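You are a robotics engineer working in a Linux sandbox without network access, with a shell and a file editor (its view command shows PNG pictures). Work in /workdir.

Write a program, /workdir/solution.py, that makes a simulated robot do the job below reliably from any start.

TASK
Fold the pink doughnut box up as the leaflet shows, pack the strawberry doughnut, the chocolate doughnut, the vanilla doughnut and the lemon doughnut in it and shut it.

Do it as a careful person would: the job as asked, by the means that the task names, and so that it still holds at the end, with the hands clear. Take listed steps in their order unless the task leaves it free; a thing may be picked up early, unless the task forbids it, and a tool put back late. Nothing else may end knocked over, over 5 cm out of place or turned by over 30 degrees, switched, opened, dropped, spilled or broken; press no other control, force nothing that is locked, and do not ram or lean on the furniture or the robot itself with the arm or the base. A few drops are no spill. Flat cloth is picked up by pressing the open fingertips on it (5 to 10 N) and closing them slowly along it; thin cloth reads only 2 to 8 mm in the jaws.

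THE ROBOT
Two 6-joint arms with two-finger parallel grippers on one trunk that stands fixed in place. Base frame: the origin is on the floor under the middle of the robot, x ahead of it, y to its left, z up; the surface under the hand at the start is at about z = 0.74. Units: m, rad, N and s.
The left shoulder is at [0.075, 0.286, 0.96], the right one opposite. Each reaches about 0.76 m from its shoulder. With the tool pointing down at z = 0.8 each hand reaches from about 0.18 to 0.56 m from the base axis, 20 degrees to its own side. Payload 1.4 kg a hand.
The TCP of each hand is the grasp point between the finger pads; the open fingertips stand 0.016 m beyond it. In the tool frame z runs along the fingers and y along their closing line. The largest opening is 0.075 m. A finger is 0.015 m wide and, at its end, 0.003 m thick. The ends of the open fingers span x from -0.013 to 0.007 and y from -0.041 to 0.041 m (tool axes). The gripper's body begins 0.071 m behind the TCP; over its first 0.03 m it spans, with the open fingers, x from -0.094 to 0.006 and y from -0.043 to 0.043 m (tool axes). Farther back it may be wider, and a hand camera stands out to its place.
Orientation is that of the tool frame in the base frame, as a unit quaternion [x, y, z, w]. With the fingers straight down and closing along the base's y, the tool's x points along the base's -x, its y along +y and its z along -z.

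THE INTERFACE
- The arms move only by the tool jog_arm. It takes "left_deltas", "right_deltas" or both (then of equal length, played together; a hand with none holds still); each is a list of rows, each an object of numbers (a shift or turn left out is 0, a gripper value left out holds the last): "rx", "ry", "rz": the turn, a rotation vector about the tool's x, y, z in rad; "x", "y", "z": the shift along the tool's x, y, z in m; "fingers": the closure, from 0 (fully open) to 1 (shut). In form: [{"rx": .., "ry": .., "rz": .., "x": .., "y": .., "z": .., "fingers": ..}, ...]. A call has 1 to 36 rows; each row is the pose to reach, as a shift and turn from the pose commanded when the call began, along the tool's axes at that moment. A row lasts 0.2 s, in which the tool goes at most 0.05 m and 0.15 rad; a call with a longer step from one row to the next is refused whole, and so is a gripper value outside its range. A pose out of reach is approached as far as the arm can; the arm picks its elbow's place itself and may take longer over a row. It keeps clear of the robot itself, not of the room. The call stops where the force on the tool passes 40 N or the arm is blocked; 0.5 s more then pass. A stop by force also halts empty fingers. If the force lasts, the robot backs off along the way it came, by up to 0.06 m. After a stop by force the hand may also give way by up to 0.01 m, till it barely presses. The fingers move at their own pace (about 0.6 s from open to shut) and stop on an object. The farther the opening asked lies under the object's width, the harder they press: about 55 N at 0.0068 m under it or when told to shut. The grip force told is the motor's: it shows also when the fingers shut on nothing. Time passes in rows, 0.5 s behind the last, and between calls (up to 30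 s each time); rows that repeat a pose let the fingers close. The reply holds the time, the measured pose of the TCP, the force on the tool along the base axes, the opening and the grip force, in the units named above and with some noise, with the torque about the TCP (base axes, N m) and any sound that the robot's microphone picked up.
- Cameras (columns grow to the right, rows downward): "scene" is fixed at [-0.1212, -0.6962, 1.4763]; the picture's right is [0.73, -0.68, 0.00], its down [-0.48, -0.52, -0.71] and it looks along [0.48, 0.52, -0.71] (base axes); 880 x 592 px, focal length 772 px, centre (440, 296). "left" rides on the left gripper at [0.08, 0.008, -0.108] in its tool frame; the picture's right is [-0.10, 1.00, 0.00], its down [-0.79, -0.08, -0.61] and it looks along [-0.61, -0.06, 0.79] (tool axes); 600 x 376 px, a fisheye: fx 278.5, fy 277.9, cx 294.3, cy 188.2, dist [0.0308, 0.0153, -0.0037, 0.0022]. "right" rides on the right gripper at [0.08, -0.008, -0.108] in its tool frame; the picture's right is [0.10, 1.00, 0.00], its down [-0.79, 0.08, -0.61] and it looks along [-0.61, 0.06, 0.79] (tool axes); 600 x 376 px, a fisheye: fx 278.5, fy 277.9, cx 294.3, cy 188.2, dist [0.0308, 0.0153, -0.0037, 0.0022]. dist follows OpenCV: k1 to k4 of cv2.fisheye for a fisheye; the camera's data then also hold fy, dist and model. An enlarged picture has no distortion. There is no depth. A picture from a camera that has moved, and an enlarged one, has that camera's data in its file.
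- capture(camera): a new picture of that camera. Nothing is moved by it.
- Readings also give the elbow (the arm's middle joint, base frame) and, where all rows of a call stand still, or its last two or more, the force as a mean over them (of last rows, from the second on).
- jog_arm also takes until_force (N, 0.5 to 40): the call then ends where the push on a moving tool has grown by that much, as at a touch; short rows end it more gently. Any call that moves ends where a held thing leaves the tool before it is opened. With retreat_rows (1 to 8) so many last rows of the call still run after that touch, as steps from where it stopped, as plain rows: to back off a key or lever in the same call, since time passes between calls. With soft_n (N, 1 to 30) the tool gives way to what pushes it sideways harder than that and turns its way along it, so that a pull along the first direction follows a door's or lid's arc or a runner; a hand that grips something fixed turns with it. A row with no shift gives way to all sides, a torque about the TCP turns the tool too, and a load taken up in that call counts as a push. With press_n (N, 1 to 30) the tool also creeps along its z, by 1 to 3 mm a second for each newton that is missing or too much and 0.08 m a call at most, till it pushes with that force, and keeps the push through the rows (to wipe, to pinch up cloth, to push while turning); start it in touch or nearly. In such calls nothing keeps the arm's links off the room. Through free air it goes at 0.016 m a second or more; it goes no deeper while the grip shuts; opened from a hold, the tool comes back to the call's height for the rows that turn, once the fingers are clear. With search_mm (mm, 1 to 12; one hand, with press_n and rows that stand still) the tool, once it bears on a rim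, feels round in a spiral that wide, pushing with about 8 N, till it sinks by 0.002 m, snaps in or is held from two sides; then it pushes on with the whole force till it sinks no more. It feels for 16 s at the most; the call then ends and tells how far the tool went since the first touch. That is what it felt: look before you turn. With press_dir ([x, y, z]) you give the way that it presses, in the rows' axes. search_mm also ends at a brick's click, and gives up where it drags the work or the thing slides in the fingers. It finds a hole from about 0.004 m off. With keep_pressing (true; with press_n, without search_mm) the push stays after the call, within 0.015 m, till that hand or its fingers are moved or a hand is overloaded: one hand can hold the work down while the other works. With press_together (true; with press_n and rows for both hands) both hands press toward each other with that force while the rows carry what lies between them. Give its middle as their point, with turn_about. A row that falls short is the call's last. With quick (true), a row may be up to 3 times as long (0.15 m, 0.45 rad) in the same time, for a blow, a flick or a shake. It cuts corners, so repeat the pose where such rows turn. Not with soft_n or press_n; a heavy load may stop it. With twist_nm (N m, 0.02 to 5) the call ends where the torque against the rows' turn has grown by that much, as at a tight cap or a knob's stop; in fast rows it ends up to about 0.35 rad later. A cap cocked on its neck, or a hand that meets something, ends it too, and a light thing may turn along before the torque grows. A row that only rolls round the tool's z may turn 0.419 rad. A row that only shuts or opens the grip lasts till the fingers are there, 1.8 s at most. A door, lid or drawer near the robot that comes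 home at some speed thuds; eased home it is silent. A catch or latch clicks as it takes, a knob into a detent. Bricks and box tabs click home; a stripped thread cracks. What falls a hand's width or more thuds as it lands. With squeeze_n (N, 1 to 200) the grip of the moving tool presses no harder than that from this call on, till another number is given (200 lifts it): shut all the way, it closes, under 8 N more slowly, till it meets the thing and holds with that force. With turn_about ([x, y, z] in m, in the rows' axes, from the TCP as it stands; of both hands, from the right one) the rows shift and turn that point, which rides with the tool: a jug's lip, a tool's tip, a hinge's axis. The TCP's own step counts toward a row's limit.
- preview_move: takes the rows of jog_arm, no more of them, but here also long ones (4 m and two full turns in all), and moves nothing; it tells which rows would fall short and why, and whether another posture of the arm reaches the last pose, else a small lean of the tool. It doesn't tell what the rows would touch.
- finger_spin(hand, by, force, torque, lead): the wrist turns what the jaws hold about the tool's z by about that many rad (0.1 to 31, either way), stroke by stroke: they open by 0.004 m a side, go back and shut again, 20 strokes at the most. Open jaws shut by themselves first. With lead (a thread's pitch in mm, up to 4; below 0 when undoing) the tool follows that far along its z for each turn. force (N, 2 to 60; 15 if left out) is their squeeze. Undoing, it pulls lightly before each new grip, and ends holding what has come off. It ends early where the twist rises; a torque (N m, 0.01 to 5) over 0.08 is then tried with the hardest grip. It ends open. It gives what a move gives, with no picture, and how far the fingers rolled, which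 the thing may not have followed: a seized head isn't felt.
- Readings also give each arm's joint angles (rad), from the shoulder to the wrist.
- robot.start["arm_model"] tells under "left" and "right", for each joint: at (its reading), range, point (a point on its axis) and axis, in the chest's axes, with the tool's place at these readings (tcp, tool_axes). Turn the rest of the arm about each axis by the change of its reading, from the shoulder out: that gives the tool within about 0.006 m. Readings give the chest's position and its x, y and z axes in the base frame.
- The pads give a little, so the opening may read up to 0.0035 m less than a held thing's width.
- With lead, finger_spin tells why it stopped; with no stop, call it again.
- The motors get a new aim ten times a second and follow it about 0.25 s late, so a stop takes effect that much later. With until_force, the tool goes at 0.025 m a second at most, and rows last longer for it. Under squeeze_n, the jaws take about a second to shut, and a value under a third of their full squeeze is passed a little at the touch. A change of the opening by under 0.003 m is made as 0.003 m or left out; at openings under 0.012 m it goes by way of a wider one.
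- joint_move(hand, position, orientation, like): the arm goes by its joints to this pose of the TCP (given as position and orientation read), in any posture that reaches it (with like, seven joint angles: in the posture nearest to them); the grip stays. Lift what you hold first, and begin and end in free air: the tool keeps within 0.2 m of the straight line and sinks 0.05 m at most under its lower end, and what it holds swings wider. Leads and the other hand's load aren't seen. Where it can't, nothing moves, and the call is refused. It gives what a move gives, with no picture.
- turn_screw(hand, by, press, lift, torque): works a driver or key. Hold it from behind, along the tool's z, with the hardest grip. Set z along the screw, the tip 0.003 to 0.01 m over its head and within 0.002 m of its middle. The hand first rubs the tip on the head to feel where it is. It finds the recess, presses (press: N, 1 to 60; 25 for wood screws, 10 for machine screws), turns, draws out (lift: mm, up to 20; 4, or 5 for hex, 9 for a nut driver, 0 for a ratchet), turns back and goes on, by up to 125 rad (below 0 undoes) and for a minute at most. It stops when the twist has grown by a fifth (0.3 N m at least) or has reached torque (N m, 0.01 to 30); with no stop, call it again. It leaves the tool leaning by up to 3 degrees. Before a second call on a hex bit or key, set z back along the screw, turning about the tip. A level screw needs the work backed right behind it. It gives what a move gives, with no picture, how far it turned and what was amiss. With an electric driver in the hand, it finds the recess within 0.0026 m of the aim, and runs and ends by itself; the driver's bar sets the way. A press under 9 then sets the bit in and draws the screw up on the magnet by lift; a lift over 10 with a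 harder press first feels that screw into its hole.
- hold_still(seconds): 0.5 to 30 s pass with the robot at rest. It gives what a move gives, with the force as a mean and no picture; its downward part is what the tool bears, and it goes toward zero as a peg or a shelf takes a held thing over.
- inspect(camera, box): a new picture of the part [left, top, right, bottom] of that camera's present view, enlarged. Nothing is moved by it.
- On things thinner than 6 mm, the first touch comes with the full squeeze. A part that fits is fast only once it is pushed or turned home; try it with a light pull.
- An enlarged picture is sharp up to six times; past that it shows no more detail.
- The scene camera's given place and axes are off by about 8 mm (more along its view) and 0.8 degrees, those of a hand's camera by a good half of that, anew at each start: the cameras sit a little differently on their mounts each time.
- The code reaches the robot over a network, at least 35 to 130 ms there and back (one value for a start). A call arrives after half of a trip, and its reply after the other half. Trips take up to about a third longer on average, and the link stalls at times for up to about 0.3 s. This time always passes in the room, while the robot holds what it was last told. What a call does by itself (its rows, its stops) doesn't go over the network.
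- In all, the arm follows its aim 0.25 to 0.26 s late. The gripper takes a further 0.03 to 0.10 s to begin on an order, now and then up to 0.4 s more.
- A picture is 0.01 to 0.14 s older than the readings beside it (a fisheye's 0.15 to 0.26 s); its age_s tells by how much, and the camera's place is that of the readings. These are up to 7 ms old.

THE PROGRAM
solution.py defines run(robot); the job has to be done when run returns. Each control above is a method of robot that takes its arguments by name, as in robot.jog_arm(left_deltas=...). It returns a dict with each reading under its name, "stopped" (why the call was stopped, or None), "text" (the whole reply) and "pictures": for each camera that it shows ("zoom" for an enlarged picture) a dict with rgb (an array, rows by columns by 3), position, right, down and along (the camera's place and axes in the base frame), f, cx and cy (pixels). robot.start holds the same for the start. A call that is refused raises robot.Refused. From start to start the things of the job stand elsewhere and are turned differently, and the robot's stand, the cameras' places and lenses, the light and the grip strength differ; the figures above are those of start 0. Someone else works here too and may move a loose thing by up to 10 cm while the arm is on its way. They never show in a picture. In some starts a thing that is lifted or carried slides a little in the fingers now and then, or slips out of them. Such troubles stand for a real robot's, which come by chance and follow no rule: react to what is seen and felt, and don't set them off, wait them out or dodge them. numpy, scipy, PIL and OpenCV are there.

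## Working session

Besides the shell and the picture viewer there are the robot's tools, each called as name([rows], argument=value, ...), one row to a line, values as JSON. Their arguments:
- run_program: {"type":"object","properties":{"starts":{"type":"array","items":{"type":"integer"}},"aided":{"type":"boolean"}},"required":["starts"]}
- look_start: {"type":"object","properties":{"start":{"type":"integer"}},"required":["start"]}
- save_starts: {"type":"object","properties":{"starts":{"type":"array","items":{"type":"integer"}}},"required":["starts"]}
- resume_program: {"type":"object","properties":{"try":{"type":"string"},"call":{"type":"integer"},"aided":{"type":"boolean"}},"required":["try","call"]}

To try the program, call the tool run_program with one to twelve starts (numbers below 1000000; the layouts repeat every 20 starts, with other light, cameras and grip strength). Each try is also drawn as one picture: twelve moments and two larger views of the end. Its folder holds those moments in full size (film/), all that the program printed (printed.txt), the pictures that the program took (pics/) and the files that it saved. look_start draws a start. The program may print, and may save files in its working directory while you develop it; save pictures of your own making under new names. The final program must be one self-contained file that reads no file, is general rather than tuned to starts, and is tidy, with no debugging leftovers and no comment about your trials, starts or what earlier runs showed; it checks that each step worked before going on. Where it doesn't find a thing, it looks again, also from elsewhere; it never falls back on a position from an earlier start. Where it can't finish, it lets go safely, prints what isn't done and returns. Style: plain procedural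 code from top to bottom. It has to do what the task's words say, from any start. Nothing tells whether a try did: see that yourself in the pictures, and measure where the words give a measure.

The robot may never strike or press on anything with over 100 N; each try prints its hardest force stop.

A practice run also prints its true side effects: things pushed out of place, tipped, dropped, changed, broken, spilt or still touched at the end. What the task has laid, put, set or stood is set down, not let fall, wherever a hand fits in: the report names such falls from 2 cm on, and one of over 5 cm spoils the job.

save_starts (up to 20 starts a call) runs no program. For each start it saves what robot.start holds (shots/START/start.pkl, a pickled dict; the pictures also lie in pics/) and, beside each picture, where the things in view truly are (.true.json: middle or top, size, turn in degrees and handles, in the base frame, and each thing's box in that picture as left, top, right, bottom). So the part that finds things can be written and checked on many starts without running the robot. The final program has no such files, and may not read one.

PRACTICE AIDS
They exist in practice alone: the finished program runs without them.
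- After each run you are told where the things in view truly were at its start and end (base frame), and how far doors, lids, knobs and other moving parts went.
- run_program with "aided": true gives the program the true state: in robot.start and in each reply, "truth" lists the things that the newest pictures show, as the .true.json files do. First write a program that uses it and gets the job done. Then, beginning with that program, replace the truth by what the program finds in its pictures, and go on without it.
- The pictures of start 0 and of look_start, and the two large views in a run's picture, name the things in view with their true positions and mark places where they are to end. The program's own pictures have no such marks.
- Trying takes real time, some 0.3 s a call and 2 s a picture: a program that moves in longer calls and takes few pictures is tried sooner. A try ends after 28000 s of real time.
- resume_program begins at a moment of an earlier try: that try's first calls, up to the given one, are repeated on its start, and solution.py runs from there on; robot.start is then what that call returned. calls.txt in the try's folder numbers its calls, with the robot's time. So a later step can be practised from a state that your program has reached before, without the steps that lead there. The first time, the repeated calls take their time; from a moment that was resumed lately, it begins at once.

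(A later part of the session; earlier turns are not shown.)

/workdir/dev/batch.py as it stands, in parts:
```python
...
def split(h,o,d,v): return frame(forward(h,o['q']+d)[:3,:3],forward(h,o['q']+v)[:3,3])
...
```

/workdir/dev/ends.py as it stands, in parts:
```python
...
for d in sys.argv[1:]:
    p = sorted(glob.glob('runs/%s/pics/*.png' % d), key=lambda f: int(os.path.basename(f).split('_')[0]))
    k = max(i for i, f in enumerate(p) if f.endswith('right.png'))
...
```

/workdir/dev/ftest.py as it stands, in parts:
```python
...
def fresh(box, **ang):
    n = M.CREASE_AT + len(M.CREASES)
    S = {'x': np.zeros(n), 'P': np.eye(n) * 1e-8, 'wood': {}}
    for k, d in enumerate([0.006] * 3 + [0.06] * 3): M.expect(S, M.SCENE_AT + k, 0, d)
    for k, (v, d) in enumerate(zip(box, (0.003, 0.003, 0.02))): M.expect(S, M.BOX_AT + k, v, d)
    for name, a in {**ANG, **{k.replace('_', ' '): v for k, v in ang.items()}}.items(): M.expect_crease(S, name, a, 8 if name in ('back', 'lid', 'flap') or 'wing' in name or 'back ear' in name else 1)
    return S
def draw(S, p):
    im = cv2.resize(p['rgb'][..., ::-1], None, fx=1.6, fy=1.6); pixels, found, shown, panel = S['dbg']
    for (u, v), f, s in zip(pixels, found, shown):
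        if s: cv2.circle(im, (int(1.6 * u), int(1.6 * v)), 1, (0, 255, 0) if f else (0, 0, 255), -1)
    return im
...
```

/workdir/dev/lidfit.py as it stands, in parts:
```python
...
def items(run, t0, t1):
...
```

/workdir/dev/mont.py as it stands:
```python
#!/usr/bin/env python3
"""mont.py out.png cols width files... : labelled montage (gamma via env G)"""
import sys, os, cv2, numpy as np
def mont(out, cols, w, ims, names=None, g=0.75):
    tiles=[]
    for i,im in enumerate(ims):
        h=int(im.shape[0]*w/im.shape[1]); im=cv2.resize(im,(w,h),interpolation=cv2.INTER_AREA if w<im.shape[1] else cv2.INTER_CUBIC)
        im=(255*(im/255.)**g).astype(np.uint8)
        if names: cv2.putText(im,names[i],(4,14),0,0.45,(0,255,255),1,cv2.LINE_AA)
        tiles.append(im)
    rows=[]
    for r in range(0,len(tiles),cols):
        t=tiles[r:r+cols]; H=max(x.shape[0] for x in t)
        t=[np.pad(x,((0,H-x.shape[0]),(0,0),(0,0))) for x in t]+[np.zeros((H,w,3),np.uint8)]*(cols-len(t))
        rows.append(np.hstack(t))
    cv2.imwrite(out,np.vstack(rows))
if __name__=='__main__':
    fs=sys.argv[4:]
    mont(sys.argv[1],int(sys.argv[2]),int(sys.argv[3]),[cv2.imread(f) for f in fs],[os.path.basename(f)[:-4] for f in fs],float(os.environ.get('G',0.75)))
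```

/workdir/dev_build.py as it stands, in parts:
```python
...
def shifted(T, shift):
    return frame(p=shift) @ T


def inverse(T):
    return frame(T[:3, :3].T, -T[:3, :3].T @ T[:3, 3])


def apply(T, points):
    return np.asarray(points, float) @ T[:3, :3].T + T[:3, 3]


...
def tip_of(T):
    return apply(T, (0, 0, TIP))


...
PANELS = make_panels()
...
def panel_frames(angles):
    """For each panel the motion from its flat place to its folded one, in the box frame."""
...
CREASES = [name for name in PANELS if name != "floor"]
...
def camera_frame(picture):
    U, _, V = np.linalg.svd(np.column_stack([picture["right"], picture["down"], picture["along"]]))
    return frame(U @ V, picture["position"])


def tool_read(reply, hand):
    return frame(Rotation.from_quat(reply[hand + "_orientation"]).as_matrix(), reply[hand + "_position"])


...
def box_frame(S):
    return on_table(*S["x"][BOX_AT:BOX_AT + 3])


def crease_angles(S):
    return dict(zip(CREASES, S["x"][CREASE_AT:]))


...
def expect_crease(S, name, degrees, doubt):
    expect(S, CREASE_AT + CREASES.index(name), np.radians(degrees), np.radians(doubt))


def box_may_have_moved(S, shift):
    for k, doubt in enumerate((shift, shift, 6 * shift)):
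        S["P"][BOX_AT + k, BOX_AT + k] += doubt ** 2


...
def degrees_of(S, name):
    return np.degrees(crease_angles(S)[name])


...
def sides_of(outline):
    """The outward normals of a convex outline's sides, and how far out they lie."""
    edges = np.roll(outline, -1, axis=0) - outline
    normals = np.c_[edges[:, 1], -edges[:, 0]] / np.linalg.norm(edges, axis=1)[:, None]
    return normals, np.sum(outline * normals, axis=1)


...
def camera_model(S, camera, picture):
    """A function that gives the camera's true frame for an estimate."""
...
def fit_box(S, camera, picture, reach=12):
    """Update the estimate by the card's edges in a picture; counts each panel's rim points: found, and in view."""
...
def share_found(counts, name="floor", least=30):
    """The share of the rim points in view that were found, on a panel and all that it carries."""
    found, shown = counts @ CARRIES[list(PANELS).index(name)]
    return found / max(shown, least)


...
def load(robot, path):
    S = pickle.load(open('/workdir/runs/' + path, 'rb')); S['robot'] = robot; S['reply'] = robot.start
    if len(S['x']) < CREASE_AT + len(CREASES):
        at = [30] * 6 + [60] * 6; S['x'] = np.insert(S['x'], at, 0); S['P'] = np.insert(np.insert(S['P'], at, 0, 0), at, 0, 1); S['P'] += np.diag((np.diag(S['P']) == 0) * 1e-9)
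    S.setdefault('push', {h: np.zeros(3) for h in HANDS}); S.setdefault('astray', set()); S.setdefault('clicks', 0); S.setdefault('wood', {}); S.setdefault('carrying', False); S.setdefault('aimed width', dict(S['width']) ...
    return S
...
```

View /workdir/m.png

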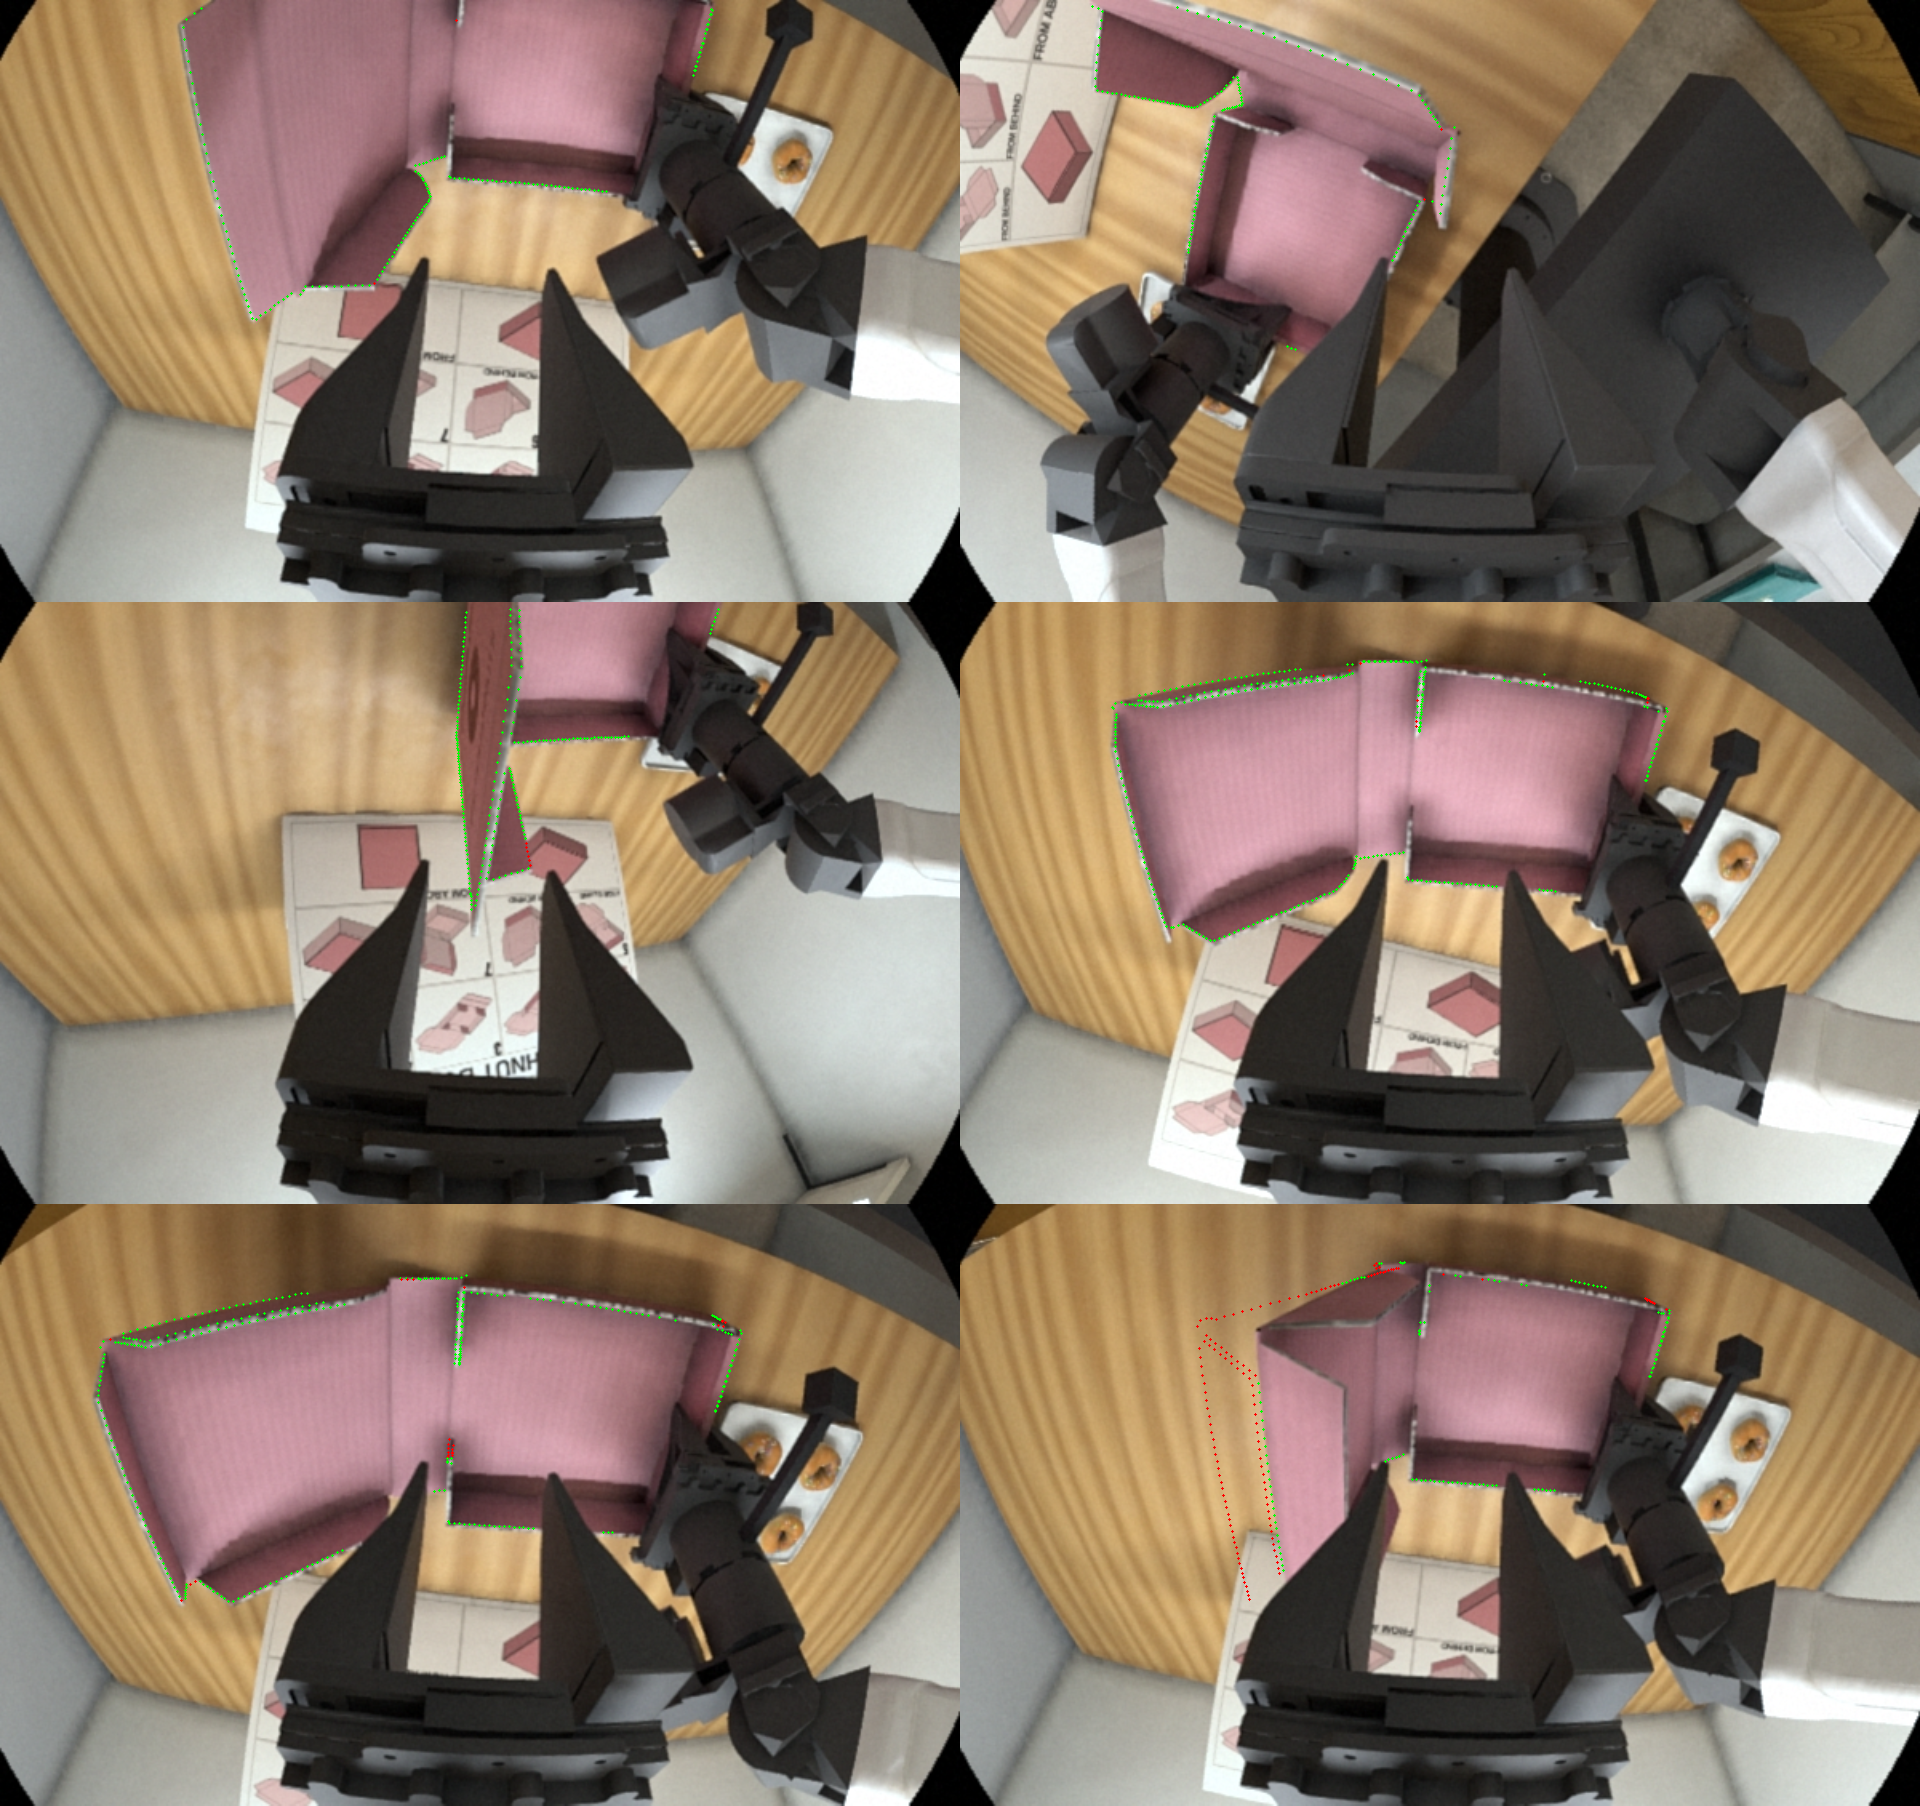

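```bash
cd /workdir && grep -H "^plan" runs/0[6-9]*/printed.txt | sed 's/runs.//; s/.printed.txt//' | tail -40; cat > a.py <<'EOF'
import sys, glob, pickle; sys.path.insert(0, 'dev')
from ftest import *
from itertools import product
body = [(-0.094, y, z) for y in np.arange(-0.043, 0.044, 0.002) for z in (-0.071, -0.085, -0.1)]
def gaps(S, T, pts):
    points = M.apply(T, np.array(pts)); out = {}
    for name, F in M.panel_frames(M.crease_angles(S)).items():
        if name in ('lid', 'far wing', 'near wing', 'flap'):
            flat = M.apply(M.inverse(M.box_frame(S) @ F), points)
            normals, limits = M.sides_of(M.PANELS[name]['outline'])
            beyond = np.maximum((flat[:, :2] @ normals.T - limits).max(axis=1), 0)
            out[name] = round(1000 * (np.hypot(beyond, flat[:, 2] - M.CARD / 2).min() - M.CARD / 2))
    return out
st = pickle.load(open('shots/0/start.pkl', 'rb'))
mount = M.inverse(M.tool_read(st, 'left')) @ M.camera_frame(st['pictures']['left'])
for path in ['runs/102_start121/pics/%d_left.png' % n for n in (471, 489, 507, 524)] + ['runs/102_start132/pics/%d_left.png' % n for n in (416, 434)]:
    p = load(path); best = None
    for y in (-0.1, -0.13):
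        S = fresh((0.355, y, 0), back=46, lid=33); M.box_may_have_moved(S, 0.008); Pp = S['P'].copy()
        for _ in range(2):
            S['P'] = Pp.copy(); c = M.fit_box(S, 'scene', p, 40)
        if best is None or c[0].sum() > best[0][0].sum(): best = c, S
    c, S = best
    for n in ('far wing', 'near wing'): M.expect_crease(S, n, 90, 1)
    T = M.camera_model(S, 'scene', p)(S['x']) @ M.inverse(mount)
    L = M.inverse(M.box_frame(S)) @ T
    print(path[-22:], '%.2f' % M.share_found(c), np.round(1000 * M.tip_of(L)), 'lean %.0f' % np.degrees(np.arccos(-L[2, 2])), 'bearing %.0f' % np.degrees(np.arctan2(L[1, 0], L[0, 0])), gaps(S, T, body), gaps(S, M.shifted(T, -0.064 * M.UP), body))
EOF
python3 a.py
```

```text
062_start0:plan 1 [344.5 134.7] 0.0106 left [ 20. 150. 163.]
062_start0:plan 1 [343.3 130.5] 0.0105 left [ 20. 149. 163.]
062_start0:plan 1 [342.8 128.3] 0.0105 left [ 20. 149. 163.]
062_start0:plan 1 [344.2 128.2] 0.0106 left [ 20. 149. 163.]
062_start0:plan 1 [345.3 127.9] 0.0106 left [ 20. 149. 163.]
062_start0:plan 1 [344.5 129.3] 0.0106 left [ 20. 149. 163.]
062_start0:plan 2 [440.3  62.9] 0.0104 left [ 26. 148. 115.]
062_start0:plan 3 [355.2  49.5] 0.0117 left [  0. 140. 167.]
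071_start8:plan 0 [352.9 135.5] 0.0115 left [ 26. 151. 140.]
071_start8:plan 1 [347.2  50.4] 0.0082 left [ 26. 139.  43.]
071_start8:plan 2 [260.9  57.1] 0.0097 left [ 10. 115.  99.]
071_start8:plan 2 [260.   61.7] 0.0097 left [ 10. 115.  99.]
071_start8:plan 2 [316.3  62.4] 0.0097 left [ 10. 137.  99.]
071_start8:plan 3 [267.9 143.7] 0.0112 left [  0. 128. 167.]
072_start13:plan 0 [342.3 286.5] 0.0115 left [ 26. 177. 141.]
072_start13:plan 1 [343.  201.7] 0.0081 left [ 26. 161.  44.]
072_start13:plan 2 [256.6 202.2] 0.0102 left [ 20. 109. 101.]
072_start13:plan 2 [261.3 194.2] 0.0102 left [ 20. 122. 101.]
072_start13:plan 3 [261.7 288.1] 0.0111 left [  0. 222. 169.]
072_start17:plan 0 [506.1 249. ] 0.0117 left [ 26. 173. 126.]
072_start17:plan 1 [420.3 256.7] 0.0100 left [ 20. 173. 164.]
072_start17:plan 2 [499.2 163.6] 0.0103 left [ 10. 163. 101.]
072_start17:plan 3 [413.3 170.2] 0.0110 left [  0. 160. 169.]
072_start19:plan 0 [369.2  77.1] 0.0041 right [  20. -129. -186.]
072_start19:plan 1 [388.   -7.3] 0.0108 right [  10. -138. -198.]
072_start19:plan 2 [474.   11.5] 0.0111 right [  26. -143. -129.]
072_start19:plan 3 [452.8  94.3] 0.0068 right [  20. -135.  -78.]
076_start115:plan 0 [338.2 289.6] 0.0116 left [ 26. 178. 128.]
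076_start115:plan 1 [330.8 204. ] 0.0104 left [ 20. 160.  76.]
076_start115:plan 2 [245.1 213.7] 0.0101 left [ 10. 110. 103.]
076_start115:plan 3 [255.8 298.9] 0.0092 left [ 10. 120.  80.]
076_start9:plan 0 [359.2 134.5] 0.0115 left [ 26. 151. 140.]
076_start9:plan 1 [360.5  49.4] 0.0081 left [ 20. 140.  43.]
076_start9:plan 2 [274.3  49. ] 0.0097 left [ 10. 130. 100.]
076_start9:plan 3 [274.6 135.3] 0.0112 left [  0. 142. 168.]
080_start110:plan 0 [387.  220.2] 0.0116 left [ 26. 166. 126.]
080_start110:plan 1 [422.6 296.8] 0.0089 left [ 26. 180.  44.]
080_start110:plan 2 [309.3 258.2] 0.0103 left [ 10. 170. 101.]
080_start110:plan 2 [376.6 251.8] 0.0103 left [ 10. 171. 101.]
080_start110:plan 3 [347.2 335.7] 0.0112 left [   0. -173.  169.]
t121/pics/471_left.png 0.96 [ 36. -41.  70.] lean 27 bearing 123 {'lid': 52, 'flap': 36, 'near wing': 107, 'far wing': 44} {'lid': 41, 'flap': 86, 'near wing': 105, 'far wing': 34}
t121/pics/489_left.png 0.80 [-30. -43.  73.] lean 20 bearing 55 {'lid': 39, 'flap': 26, 'near wing': 33, 'far wing': 110} {'lid': 28, 'flap': 82, 'near wing': 23, 'far wing': 109}
t121/pics/507_left.png 0.99 [36. 38. 69.] lean 26 bearing 113 {'lid': 131, 'flap': 111, 'near wing': 136, 'far wing': 113} {'lid': 120, 'flap': 139, 'near wing': 129, 'far wing': 103}
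t121/pics/524_left.png 0.90 [-53.  33.  73.] lean 1 bearing 180 {'lid': 134, 'flap': 118, 'near wing': 159, 'far wing': 105} {'lid': 123, 'flap': 154, 'near wing': 152, 'far wing': 96}
t132/pics/416_left.png 1.00 [ 43. -48.  71.] lean 26 bearing 126 {'lid': 41, 'flap': 24, 'near wing': 116, 'far wing': 31} {'lid': 31, 'flap': 79, 'near wing': 115, 'far wing': 23}
t132/pics/434_left.png 0.95 [-38. -42.  70.] lean 10 bearing 164 {'lid': 43, 'flap': 33, 'near wing': 106, 'far wing': 60} {'lid': 34, 'flap': 91, 'near wing': 105, 'far wing': 58}
```

```bash
cd /workdir && cat > a.py <<'EOF'
import sys, glob; sys.path.insert(0, 'dev')
from ftest import *
out = []
fs = []
for d in ('102_start121', '091_start120', '102_start123', '102_start127'):
    L = sorted(glob.glob('runs/' + d + '/pics/*.png'))
    k = next(i for i, f in enumerate(L[:-3]) if 'right' in f and all('left' in g for g in L[i + 1:i + 6]) and int(f.split('/')[-1][:3]) > 330)
    fs += [L[k], L[k + 1]]
for path in fs:
    p = load(path); res = []
    for fw in (78, 90):
        best = None
        for back in (46, 50):
            S = fresh((0.355, -0.135, 0), back=back, lid=34, far_wing=fw, flap=79, near_wing=89); M.box_may_have_moved(S, 0.01); Pp = S['P'].copy()
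            for _ in range(2):
                S['P'] = Pp.copy(); c = M.fit_box(S, 'scene', p, 40)
            if best is None or c[0].sum() > best[0][0].sum(): best = c, S
            if M.share_found(c) > 0.88: break
        c, S = best
        sd = lambda n: np.degrees(np.sqrt(S['P'][M.CREASE_AT + M.CREASES.index(n), M.CREASE_AT + M.CREASES.index(n)]))
        print(path[5:], fw, '%.2f' % M.share_found(c), '%d/%d' % tuple(c[:, list(M.PANELS).index('far wing')]), ' '.join('%s %.0f±%.0f' % (n, M.degrees_of(S, n), sd(n)) for n in ('back', 'lid', 'near wing', 'far wing', 'flap')))
    out.append(draw(S, p)[:, :640])
cv2.imwrite('m.png', np.vstack([np.hstack(out[0:6:2]), np.hstack(out[1:6:2])]))
EOF
python3 a.py
```

```text
102_start121/pics/453_right.png 78 0.85 15/15 back 46±1 lid 34±1 near wing 88±0 far wing 75±2 flap 66±6
102_start121/pics/453_right.png 90 0.84 15/15 back 46±1 lid 34±1 near wing 88±0 far wing 76±2 flap 66±6
102_start121/pics/458_left.png 78 0.93 7/13 back 51±2 lid 29±2 near wing 88±0 far wing 89±3 flap 80±1
102_start121/pics/458_left.png 90 0.93 7/13 back 52±2 lid 28±2 near wing 88±0 far wing 91±3 flap 80±1
091_start120/pics/406_right.png 78 0.81 39/39 back 46±1 lid 34±1 near wing 89±0 far wing 81±2 flap 71±6
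091_start120/pics/406_right.png 90 0.81 39/39 back 46±1 lid 34±1 near wing 89±0 far wing 82±2 flap 70±6
091_start120/pics/412_left.png 78 0.88 6/15 back 48±2 lid 31±2 near wing 89±0 far wing 87±2 flap 82±1
091_start120/pics/412_left.png 90 0.89 6/15 back 51±2 lid 29±2 near wing 88±0 far wing 94±3 flap 82±1
102_start123/pics/439_right.png 78 0.88 19/19 back 48±1 lid 32±1 near wing 89±0 far wing 91±2 flap 71±6
102_start123/pics/439_right.png 90 0.88 19/19 back 48±1 lid 32±1 near wing 89±0 far wing 91±2 flap 71±6
102_start123/pics/445_left.png 78 0.90 6/12 back 47±2 lid 32±2 near wing 88±0 far wing 91±2 flap 80±1
102_start123/pics/445_left.png 90 0.90 6/12 back 48±2 lid 31±2 near wing 88±0 far wing 93±2 flap 80±1
102_start127/pics/440_right.png 78 0.82 15/15 back 48±1 lid 32±1 near wing 88±0 far wing 86±2 flap 71±6
102_start127/pics/440_right.png 90 0.87 7/9 back 49±1 lid 31±1 near wing 88±0 far wing 94±2 flap 71±6
102_start127/pics/446_left.png 78 0.91 5/11 back 47±2 lid 32±2 near wing 88±0 far wing 90±2 flap 79±1
102_start127/pics/446_left.png 90 0.93 5/11 back 50±2 lid 30±2 near wing 88±0 far wing 96±3 flap 80±1
```

View /workdir/m.png

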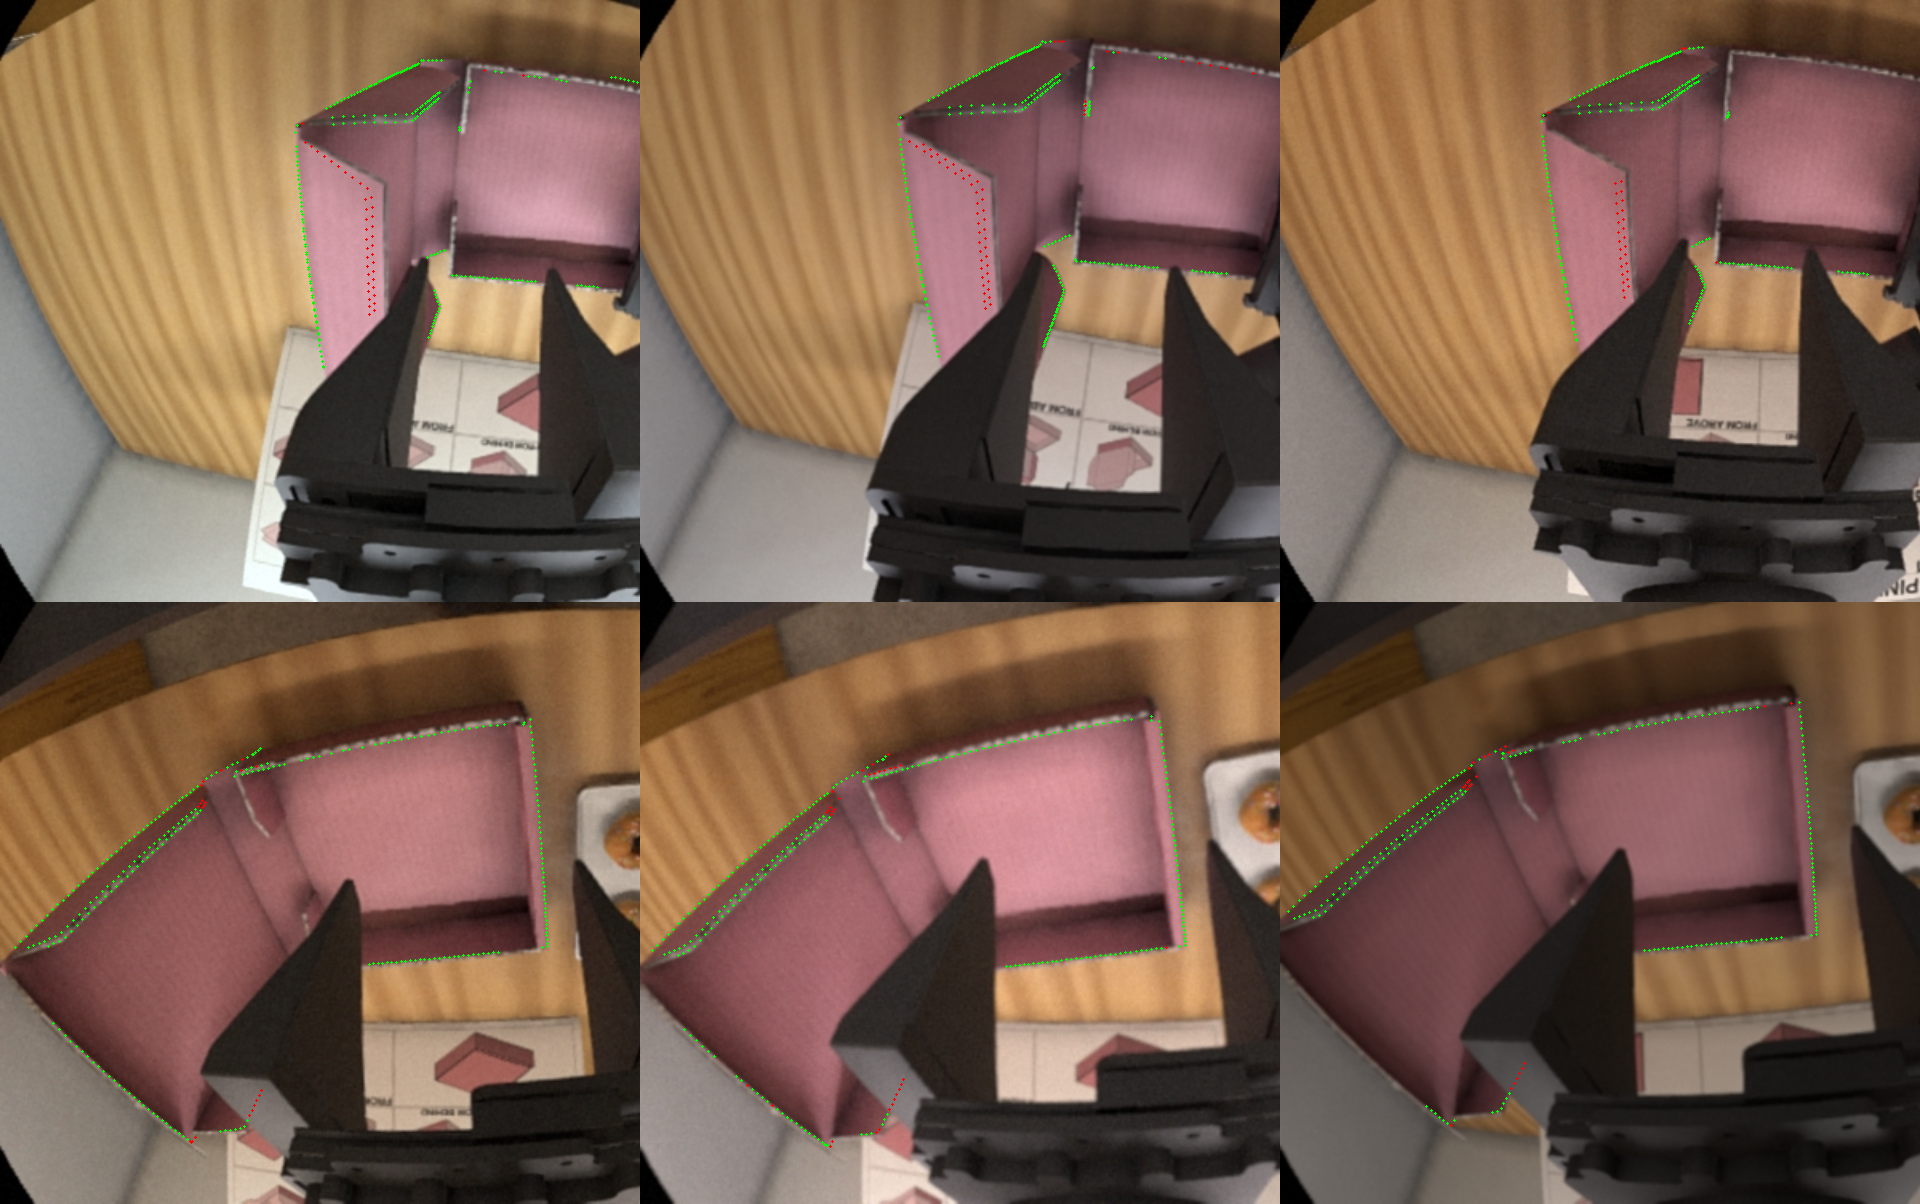

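```bash
cd /workdir && grep -H " up \[" runs/0[78]*/printed.txt | cut -c1-150; for d in 080_start110 076_start115 076_start9 072_start13; do ls runs/$d/pics | grep zoom.png | tr '\n' ' '; echo; done; cat src/a_kin.py | sed -n 1,165p
```

```text
runs/070_start8/printed.txt:619 up [90.5, 90.5, 31.2, '?'] [3.7 7.3] 0
runs/071_start8/printed.txt:618 up [90.5, 90.5, 31.4, '?'] [3.5 7. ] 0
runs/071_start8/printed.txt:923 up [90.5, 90.5, 23.1, '?'] [1.8 5. ] 0
runs/072_start13/printed.txt:522 up [90.5, 90.5, 31.6, '?'] [2.2 1.9] 0 head pan, tilt: [0.099, 1.11]
runs/072_start13/printed.txt:759 up [90.5, 90.5, 23.2, '?'] [ 1.1 -1.2] 0 head pan, tilt: [0.099, 1.11]
runs/072_start17/printed.txt:504 up [90.5, 90.5, 31.1, '?'] [4.1 2.2] 0
runs/072_start17/printed.txt:737 up [90.5, 90.5, 22.7, '?'] [ 2.8 -2.2] 0
runs/072_start19/printed.txt:516 up [90.5, 90.5, 27.2, '?'] [-0.7 -1.1] 0
runs/072_start19/printed.txt:733 up [90.5, 90.5, 17.5, '?'] [-1.3 -3.8] 0
runs/076_start115/printed.txt:633 up [90.5, 90.5, 32.5, '?'] [ 1.4 -1.7] 0 head pan, tilt: [0.3, 1.148]
runs/076_start115/printed.txt:823 up [90.5, 90.1, 24.9, '?'] [-2.1 -5.2] 0 head pan, tilt: [0.3, 1.148]
runs/076_start9/printed.txt:545 up [90.5, 90.5, 31.6, '?'] [0.4 6.1] 0
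runs/076_start9/printed.txt:816 up [90.5, 90.5, 23.4, '?'] [-0.4  3.6] 0
runs/080_start110/printed.txt:582 up [90.5, 90.5, 30.9, '?'] [ 6.  -3.8] 0 head pan, tilt: [0.291, 1.101]
runs/080_start110/printed.txt:832 up [90.5, 90.5, 23.2, '?'] [ 2.3 -7.9] 0 head pan, tilt: [0.291, 1.101]
005_zoom.png 011_zoom.png 162_zoom.png 168_zoom.png 396_zoom.png 507_zoom.png 654_zoom.png 688_zoom.png 
005_zoom.png 011_zoom.png 137_zoom.png 140_zoom.png 143_zoom.png 147_zoom.png 507_zoom.png 604_zoom.png 742_zoom.png 776_zoom.png 831_zoom.png 885_zoom.png 
005_zoom.png 130_zoom.png 136_zoom.png 369_zoom.png 488_zoom.png 625_zoom.png 653_zoom.png 
005_zoom.png 131_zoom.png 136_zoom.png 361_zoom.png 472_zoom.png 633_zoom.png 645_zoom.png 
import re
from itertools import product

import cv2
import numpy as np
from scipy.optimize import lsq_linear
from scipy.spatial.transform import Rotation

HANDS = ("left", "right")
TABLE = 0.74
UP = np.array([0.0, 0.0, 1.0])


# ---------------------------------------------------------------- frames

def unit(v):
    v = np.asarray(v, float)
    return v / np.linalg.norm(v)


def turn(axis, angle):
    return cv2.Rodrigues(unit(axis) * angle)[0]


def frame(R=np.eye(3), p=(0, 0, 0)):
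    T = np.eye(4)
    T[:3, :3], T[:3, 3] = R, p
    return T


def shifted(T, shift):
    return frame(p=shift) @ T


def inverse(T):
    return frame(T[:3, :3].T, -T[:3, :3].T @ T[:3, 3])


def apply(T, points):
    return np.asarray(points, float) @ T[:3, :3].T + T[:3, 3]


def twist(v):
    """The frame of a small motion: shift v[:3] and rotation vector v[3:]."""
    return frame(cv2.Rodrigues(np.array(v[3:], float))[0], v[:3])


def untwist(T):
    return np.r_[T[:3, 3], Rotation.from_matrix(T[:3, :3]).as_rotvec()]


def swing(point, axis, angle):
    """The motion that turns about a line."""
    R = turn(axis, angle)
    return frame(R, np.asarray(point) - R @ point)


def on_table(x, y, yaw):
    return frame(turn(UP, yaw), (x, y, TABLE))


# ---------------------------------------------------------------- the arms' kinematics

ARM_BASE = {"left": np.array([0.06, 0.3, 0.96]), "right": np.array([0.06, -0.3, 0.96])}
SHOULDER, UPPER_ARM, WRIST = 0.02, 0.264, 0.074
FOREARM, FOREARM_BEND = np.hypot(0.245, 0.06), np.arctan2(0.06, 0.245)
WRIST_TO_TCP = np.array([0.044, 0.0, 0.1663])
JOINT_LOW = np.array([-2.5, -1.52, 0.5, -1.52, -1.52, -2.04])
JOINT_HIGH = np.array([2.5, 2.04, 3.04, 1.52, 1.52, 2.04])
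TIP = 0.016
STAND_CORNER = np.array([0.15, 0.893])


def joints_read(reply, hand):
    """The six joint angles, counted alike for both arms."""
    q = reply[hand + "_joint angles"]
    s = 1.0 if hand == "left" else -1.0
    return np.array([-s * q[0], q[1], q[3], q[4], s * (q[5] - np.pi / 2), s * q[6]])


def arm_chain(hand, q):
    """The tool's frame, and a point on each joint's axis with that axis."""
    out = np.array([np.cos(q[0]), np.sin(q[0]), 0.0])
    side = np.array([-out[1], out[0], 0.0])
    lean = (q[1], q[1] + q[2] - FOREARM_BEND, q[1] + q[2] + q[3])
    points = [ARM_BASE[hand], ARM_BASE[hand] + SHOULDER * out]
    for length, angle in zip((UPPER_ARM, FOREARM, WRIST), lean):
        points.append(points[-1] + length * (np.sin(angle) * out + np.cos(angle) * UP))
    link = np.sin(lean[2]) * out + np.cos(lean[2]) * UP
    across = np.cross(link, side)
    z = np.cos(q[4]) * link + np.sin(q[4]) * side
    y = np.cos(q[4]) * side - np.sin(q[4]) * link
    x = -np.cos(q[5]) * across - np.sin(q[5]) * y
    R = np.column_stack([x, np.cross(z, x), z])
    axes = np.array([UP, side, side, side, across, -z])
    return frame(R, points[-1] + R @ WRIST_TO_TCP), np.array(points + points[-1:]), axes


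def forward(hand, q):
    return arm_chain(hand, q)[0]


def backward(hand, T, zero=0.0):
    """The joint angles of a tool frame, counted from `zero`, and the room left to the nearest limit (below 0: none)."""
    R = T[:3, :3]
    w = T[:3, 3] - R @ WRIST_TO_TCP - ARM_BASE[hand]
    q1 = np.arctan2(w[1], w[0])
    out = np.array([np.cos(q1), np.sin(q1), 0.0])
    side = np.array([-out[1], out[0], 0.0])
    q5 = np.arcsin(np.clip(R[:, 2] @ side, -1, 1))
    lean = np.arctan2(R[:, 2] @ out, R[2, 2]) % (2 * np.pi)
    link = np.sin(lean) * out + np.cos(lean) * UP
    y = np.cos(q5) * side - np.sin(q5) * link
    across = -np.cos(lean) * out + np.sin(lean) * UP
    q6 = np.arctan2(-R[:, 0] @ y, -R[:, 0] @ across)
    r, h = (w - WRIST * link) @ out - SHOULDER, w[2] - WRIST * link[2]
    cosine = (r * r + h * h - UPPER_ARM ** 2 - FOREARM ** 2) / (2 * UPPER_ARM * FOREARM)
    bend = np.arccos(np.clip(cosine, -1, 1))
    q2 = np.arctan2(r, h) - np.arctan2(FOREARM * np.sin(bend), UPPER_ARM + FOREARM * np.cos(bend))
    q3 = bend + FOREARM_BEND
    q = np.array([q1, q2, q3, lean - q2 - q3, q5, q6]) - zero
    return q, room_at(q) - 3.0 * max(0.0, cosine - 1)


def room_at(q):
    """How far these joint angles are from the nearest limit."""
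    return min(np.min(q - JOINT_LOW), np.min(JOINT_HIGH - q))


def tip_of(T):
    return apply(T, (0, 0, TIP))


def distance_to_link(points, a, b):
    share = np.clip((points - a) @ (b - a) / np.sum((b - a) ** 2), 0, 1)
    return np.linalg.norm(points - a - np.outer(share, b - a), axis=1)


def limbs(hand, q):
    """Balls that cover an arm, its hand and its camera: their middles and radii."""
    T, joints, _ = arm_chain(hand, q)
    line = np.r_[joints[1:5], apply(T, [(-0.044, 0, -0.09)])]
    middles = [np.linspace(a, b, 6) for a, b in zip(line, line[1:])] + [apply(T, [(0.08, 0, -0.11)])]
    return np.concatenate(middles), np.r_[np.repeat((0.066, 0.056, 0.042, 0.04), 6), 0.026]


def arms_apart(left, right):
    """Whether the arms keep clear of each other with their tools at these frames."""
    (a, ra), (b, rb) = limbs("left", backward("left", left)[0]), limbs("right", backward("right", right)[0])
    return np.min(np.linalg.norm(a[:, None] - b, axis=2) - ra[:, None] - rb) > 0.012


def joints_for(hand, T, zero=0.0, margin=0.05):
    """The links' angles that put the fingertips where this frame has them, turned as near to it as the limits allow."""
    q, room = backward(hand, T, zero)
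    if room >= margin:
        return q + zero
    low, high = JOINT_LOW + zero + margin, JOINT_HIGH + zero - margin
    q = np.clip(q + zero, low, high)
    for _ in range(8):
        F, points, axes = arm_chain(hand, q)
        J = np.c_[np.cross(axes, tip_of(F) - points), 0.02 * axes].T
        miss = np.r_[tip_of(T) - tip_of(F), 0.02 * untwist(T @ inverse(F))[3:]]
        q = q + lsq_linear(J, miss, (np.maximum(low - q, -0.3), np.minimum(high - q, 0.3)), method="bvls").x
    return q
```

```bash
cd /workdir && python3 dev/mont.py m.png 2 900 runs/080_start110/pics/507_zoom.png runs/076_start115/pics/604_zoom.png runs/076_start9/pics/488_zoom.png runs/072_start13/pics/472_zoom.png; grep -A4 "^832 up" runs/080_start110/printed.txt | cut -c1-250;  grep -A6 "^823 up" runs/076_start115/printed.txt | cut -c1-250; grep -h "STEP [56]" runs/07[1-9]*/printed.txt runs/080*/printed.txt | cut -c1-140
```

```text
832 up [90.5, 90.5, 23.2, '?'] [ 2.3 -7.9] 0 head pan, tilt: [0.291, 1.101]
[   2.1 -100.3   33.7] [-0.9  3.9 -0.4]
837 rest [90.4, 46.2, 34.7, 78.7] [ 2.3 -7.9] 0 head pan, tilt: [0.291, 1.101]
841 lid back back near 0.86 178/181 204/212 lid 35/35 back 46/46 [ 353.8 -109.2] 0.3 ([0.357, -0.117], 0.0)
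844 STEP 6 True [88.8, 88.8, '?', '?', 89.6, 89.6, 89.5, 78.1, 100.9, '?', 34.6, 89.1, '?', 78.7] [ 3.2 -6.8] 0 head pan, tilt: [0.291, 1.101]
823 up [90.5, 90.1, 24.9, '?'] [-2.1 -5.2] 0 head pan, tilt: [0.3, 1.148]
[   0.9 -100.3   33.7] [ 0.1  4.2 -1.1]
828 rest [90.5, 44.6, 34.8, '?'] [-2.1 -5.2] 0 head pan, tilt: [0.3, 1.148]
833 lid back back near 0.95 215/218 239/245 top 77/81 lid 34/35 [357.  -92.4] 0.2 ([0.355, -0.098], 1.0)
836 STEP 6 True [88.9, 88.9, '?', '?', 89.6, 89.6, 89.5, 78.8, 100.2, '?', 34.8, 90.0, '?', 72.7] [-3.  -5.6] 0 head pan, tilt: [0.3, 1.148]
survey [] [[338.0, 290.0], [245.0, 215.0], [330.0, 205.0], [254.0, 300.0]]
plan 0 [338.2 289.6] 0.0116 left [ 26. 178. 128.]
879 STEP 5 True [88.8, 88.8, 89.9, 89.7, 89.9, '?', 90.5, 79.5, 101.0, 12.1, '?', '?', '?', '?'] [1.3 4.7] 0
942 STEP 6 True [88.8, 88.8, '?', '?', 89.6, '?', 89.6, 77.4, 101.5, '?', 34.7, 91.9, '?', 78.5] [0.  4.1] 0
714 STEP 5 True [88.8, 88.9, 89.9, 89.7, 90.0, 89.9, 90.5, 80.0, 100.5, 13.3, '?', '?', '?', '?'] [ 1.1 -1.4] 0 head pan, tilt: [0.099, 1.11
778 STEP 6 True [88.8, 88.9, '?', '?', 89.6, 89.6, 89.5, 78.0, 101.0, '?', 34.5, 91.4, '?', 78.2] [-0.8 -1.6] 0 head pan, tilt: [0.099, 1.11
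696 STEP 5 True [88.8, 88.8, 89.8, 89.9, 89.9, 89.9, 90.5, 78.7, 101.8, 10.2, '?', '?', '?', '?'] [ 2. -2.] 0
750 STEP 6 True [88.8, 88.8, '?', '?', 89.6, 89.6, 89.6, 76.5, 102.4, '?', 34.2, 91.4, '?', 77.5] [ 0.3 -2. ] 0
696 STEP 5 True [88.7, 88.7, 89.9, 89.9, 89.8, 89.8, 90.4, 77.2, 103.3, '?', '?', '?', '?', '?'] [-1.3 -4.2] 0
746 STEP 6 True [88.7, 88.7, '?', '?', 89.6, 89.6, 89.6, 75.1, 103.8, '?', 28.1, 90.8, '?', 78.3] [-2.6 -5.1] 0
783 STEP 5 True [88.9, 88.9, 89.8, 89.9, 89.9, 89.9, 90.5, 80.9, 99.7, '?', '?', 90.0, '?', '?'] [-0.2 -5. ] 0 head pan, tilt: [0.3, 1.148]
836 STEP 6 True [88.9, 88.9, '?', '?', 89.6, 89.6, 89.5, 78.8, 100.2, '?', 34.8, 90.0, '?', 72.7] [-3.  -5.6] 0 head pan, tilt: [0.3, 1.148]
774 STEP 5 True [88.9, 88.9, 89.6, 89.7, 89.9, 89.9, 90.4, 81.9, 98.7, '?', '?', '?', '?', '?'] [-1.2  4.7] 0
829 STEP 6 True [88.9, 88.9, '?', '?', 89.6, 89.6, 89.5, 79.9, 99.1, '?', '?', 91.3, '?', 78.5] [-1.2  3. ] 0
780 STEP 5 True [88.9, 88.9, 89.9, 89.7, 89.9, 89.9, 90.4, 80.2, 100.3, 15.5, '?', '?', '?', '?'] [ 2.3 -6.2] 0 head pan, tilt: [0.291, 1.10
844 STEP 6 True [88.8, 88.8, '?', '?', 89.6, 89.6, 89.5, 78.1, 100.9, '?', 34.6, 89.1, '?', 78.7] [ 3.2 -6.8] 0 head pan, tilt: [0.291, 1.10
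```

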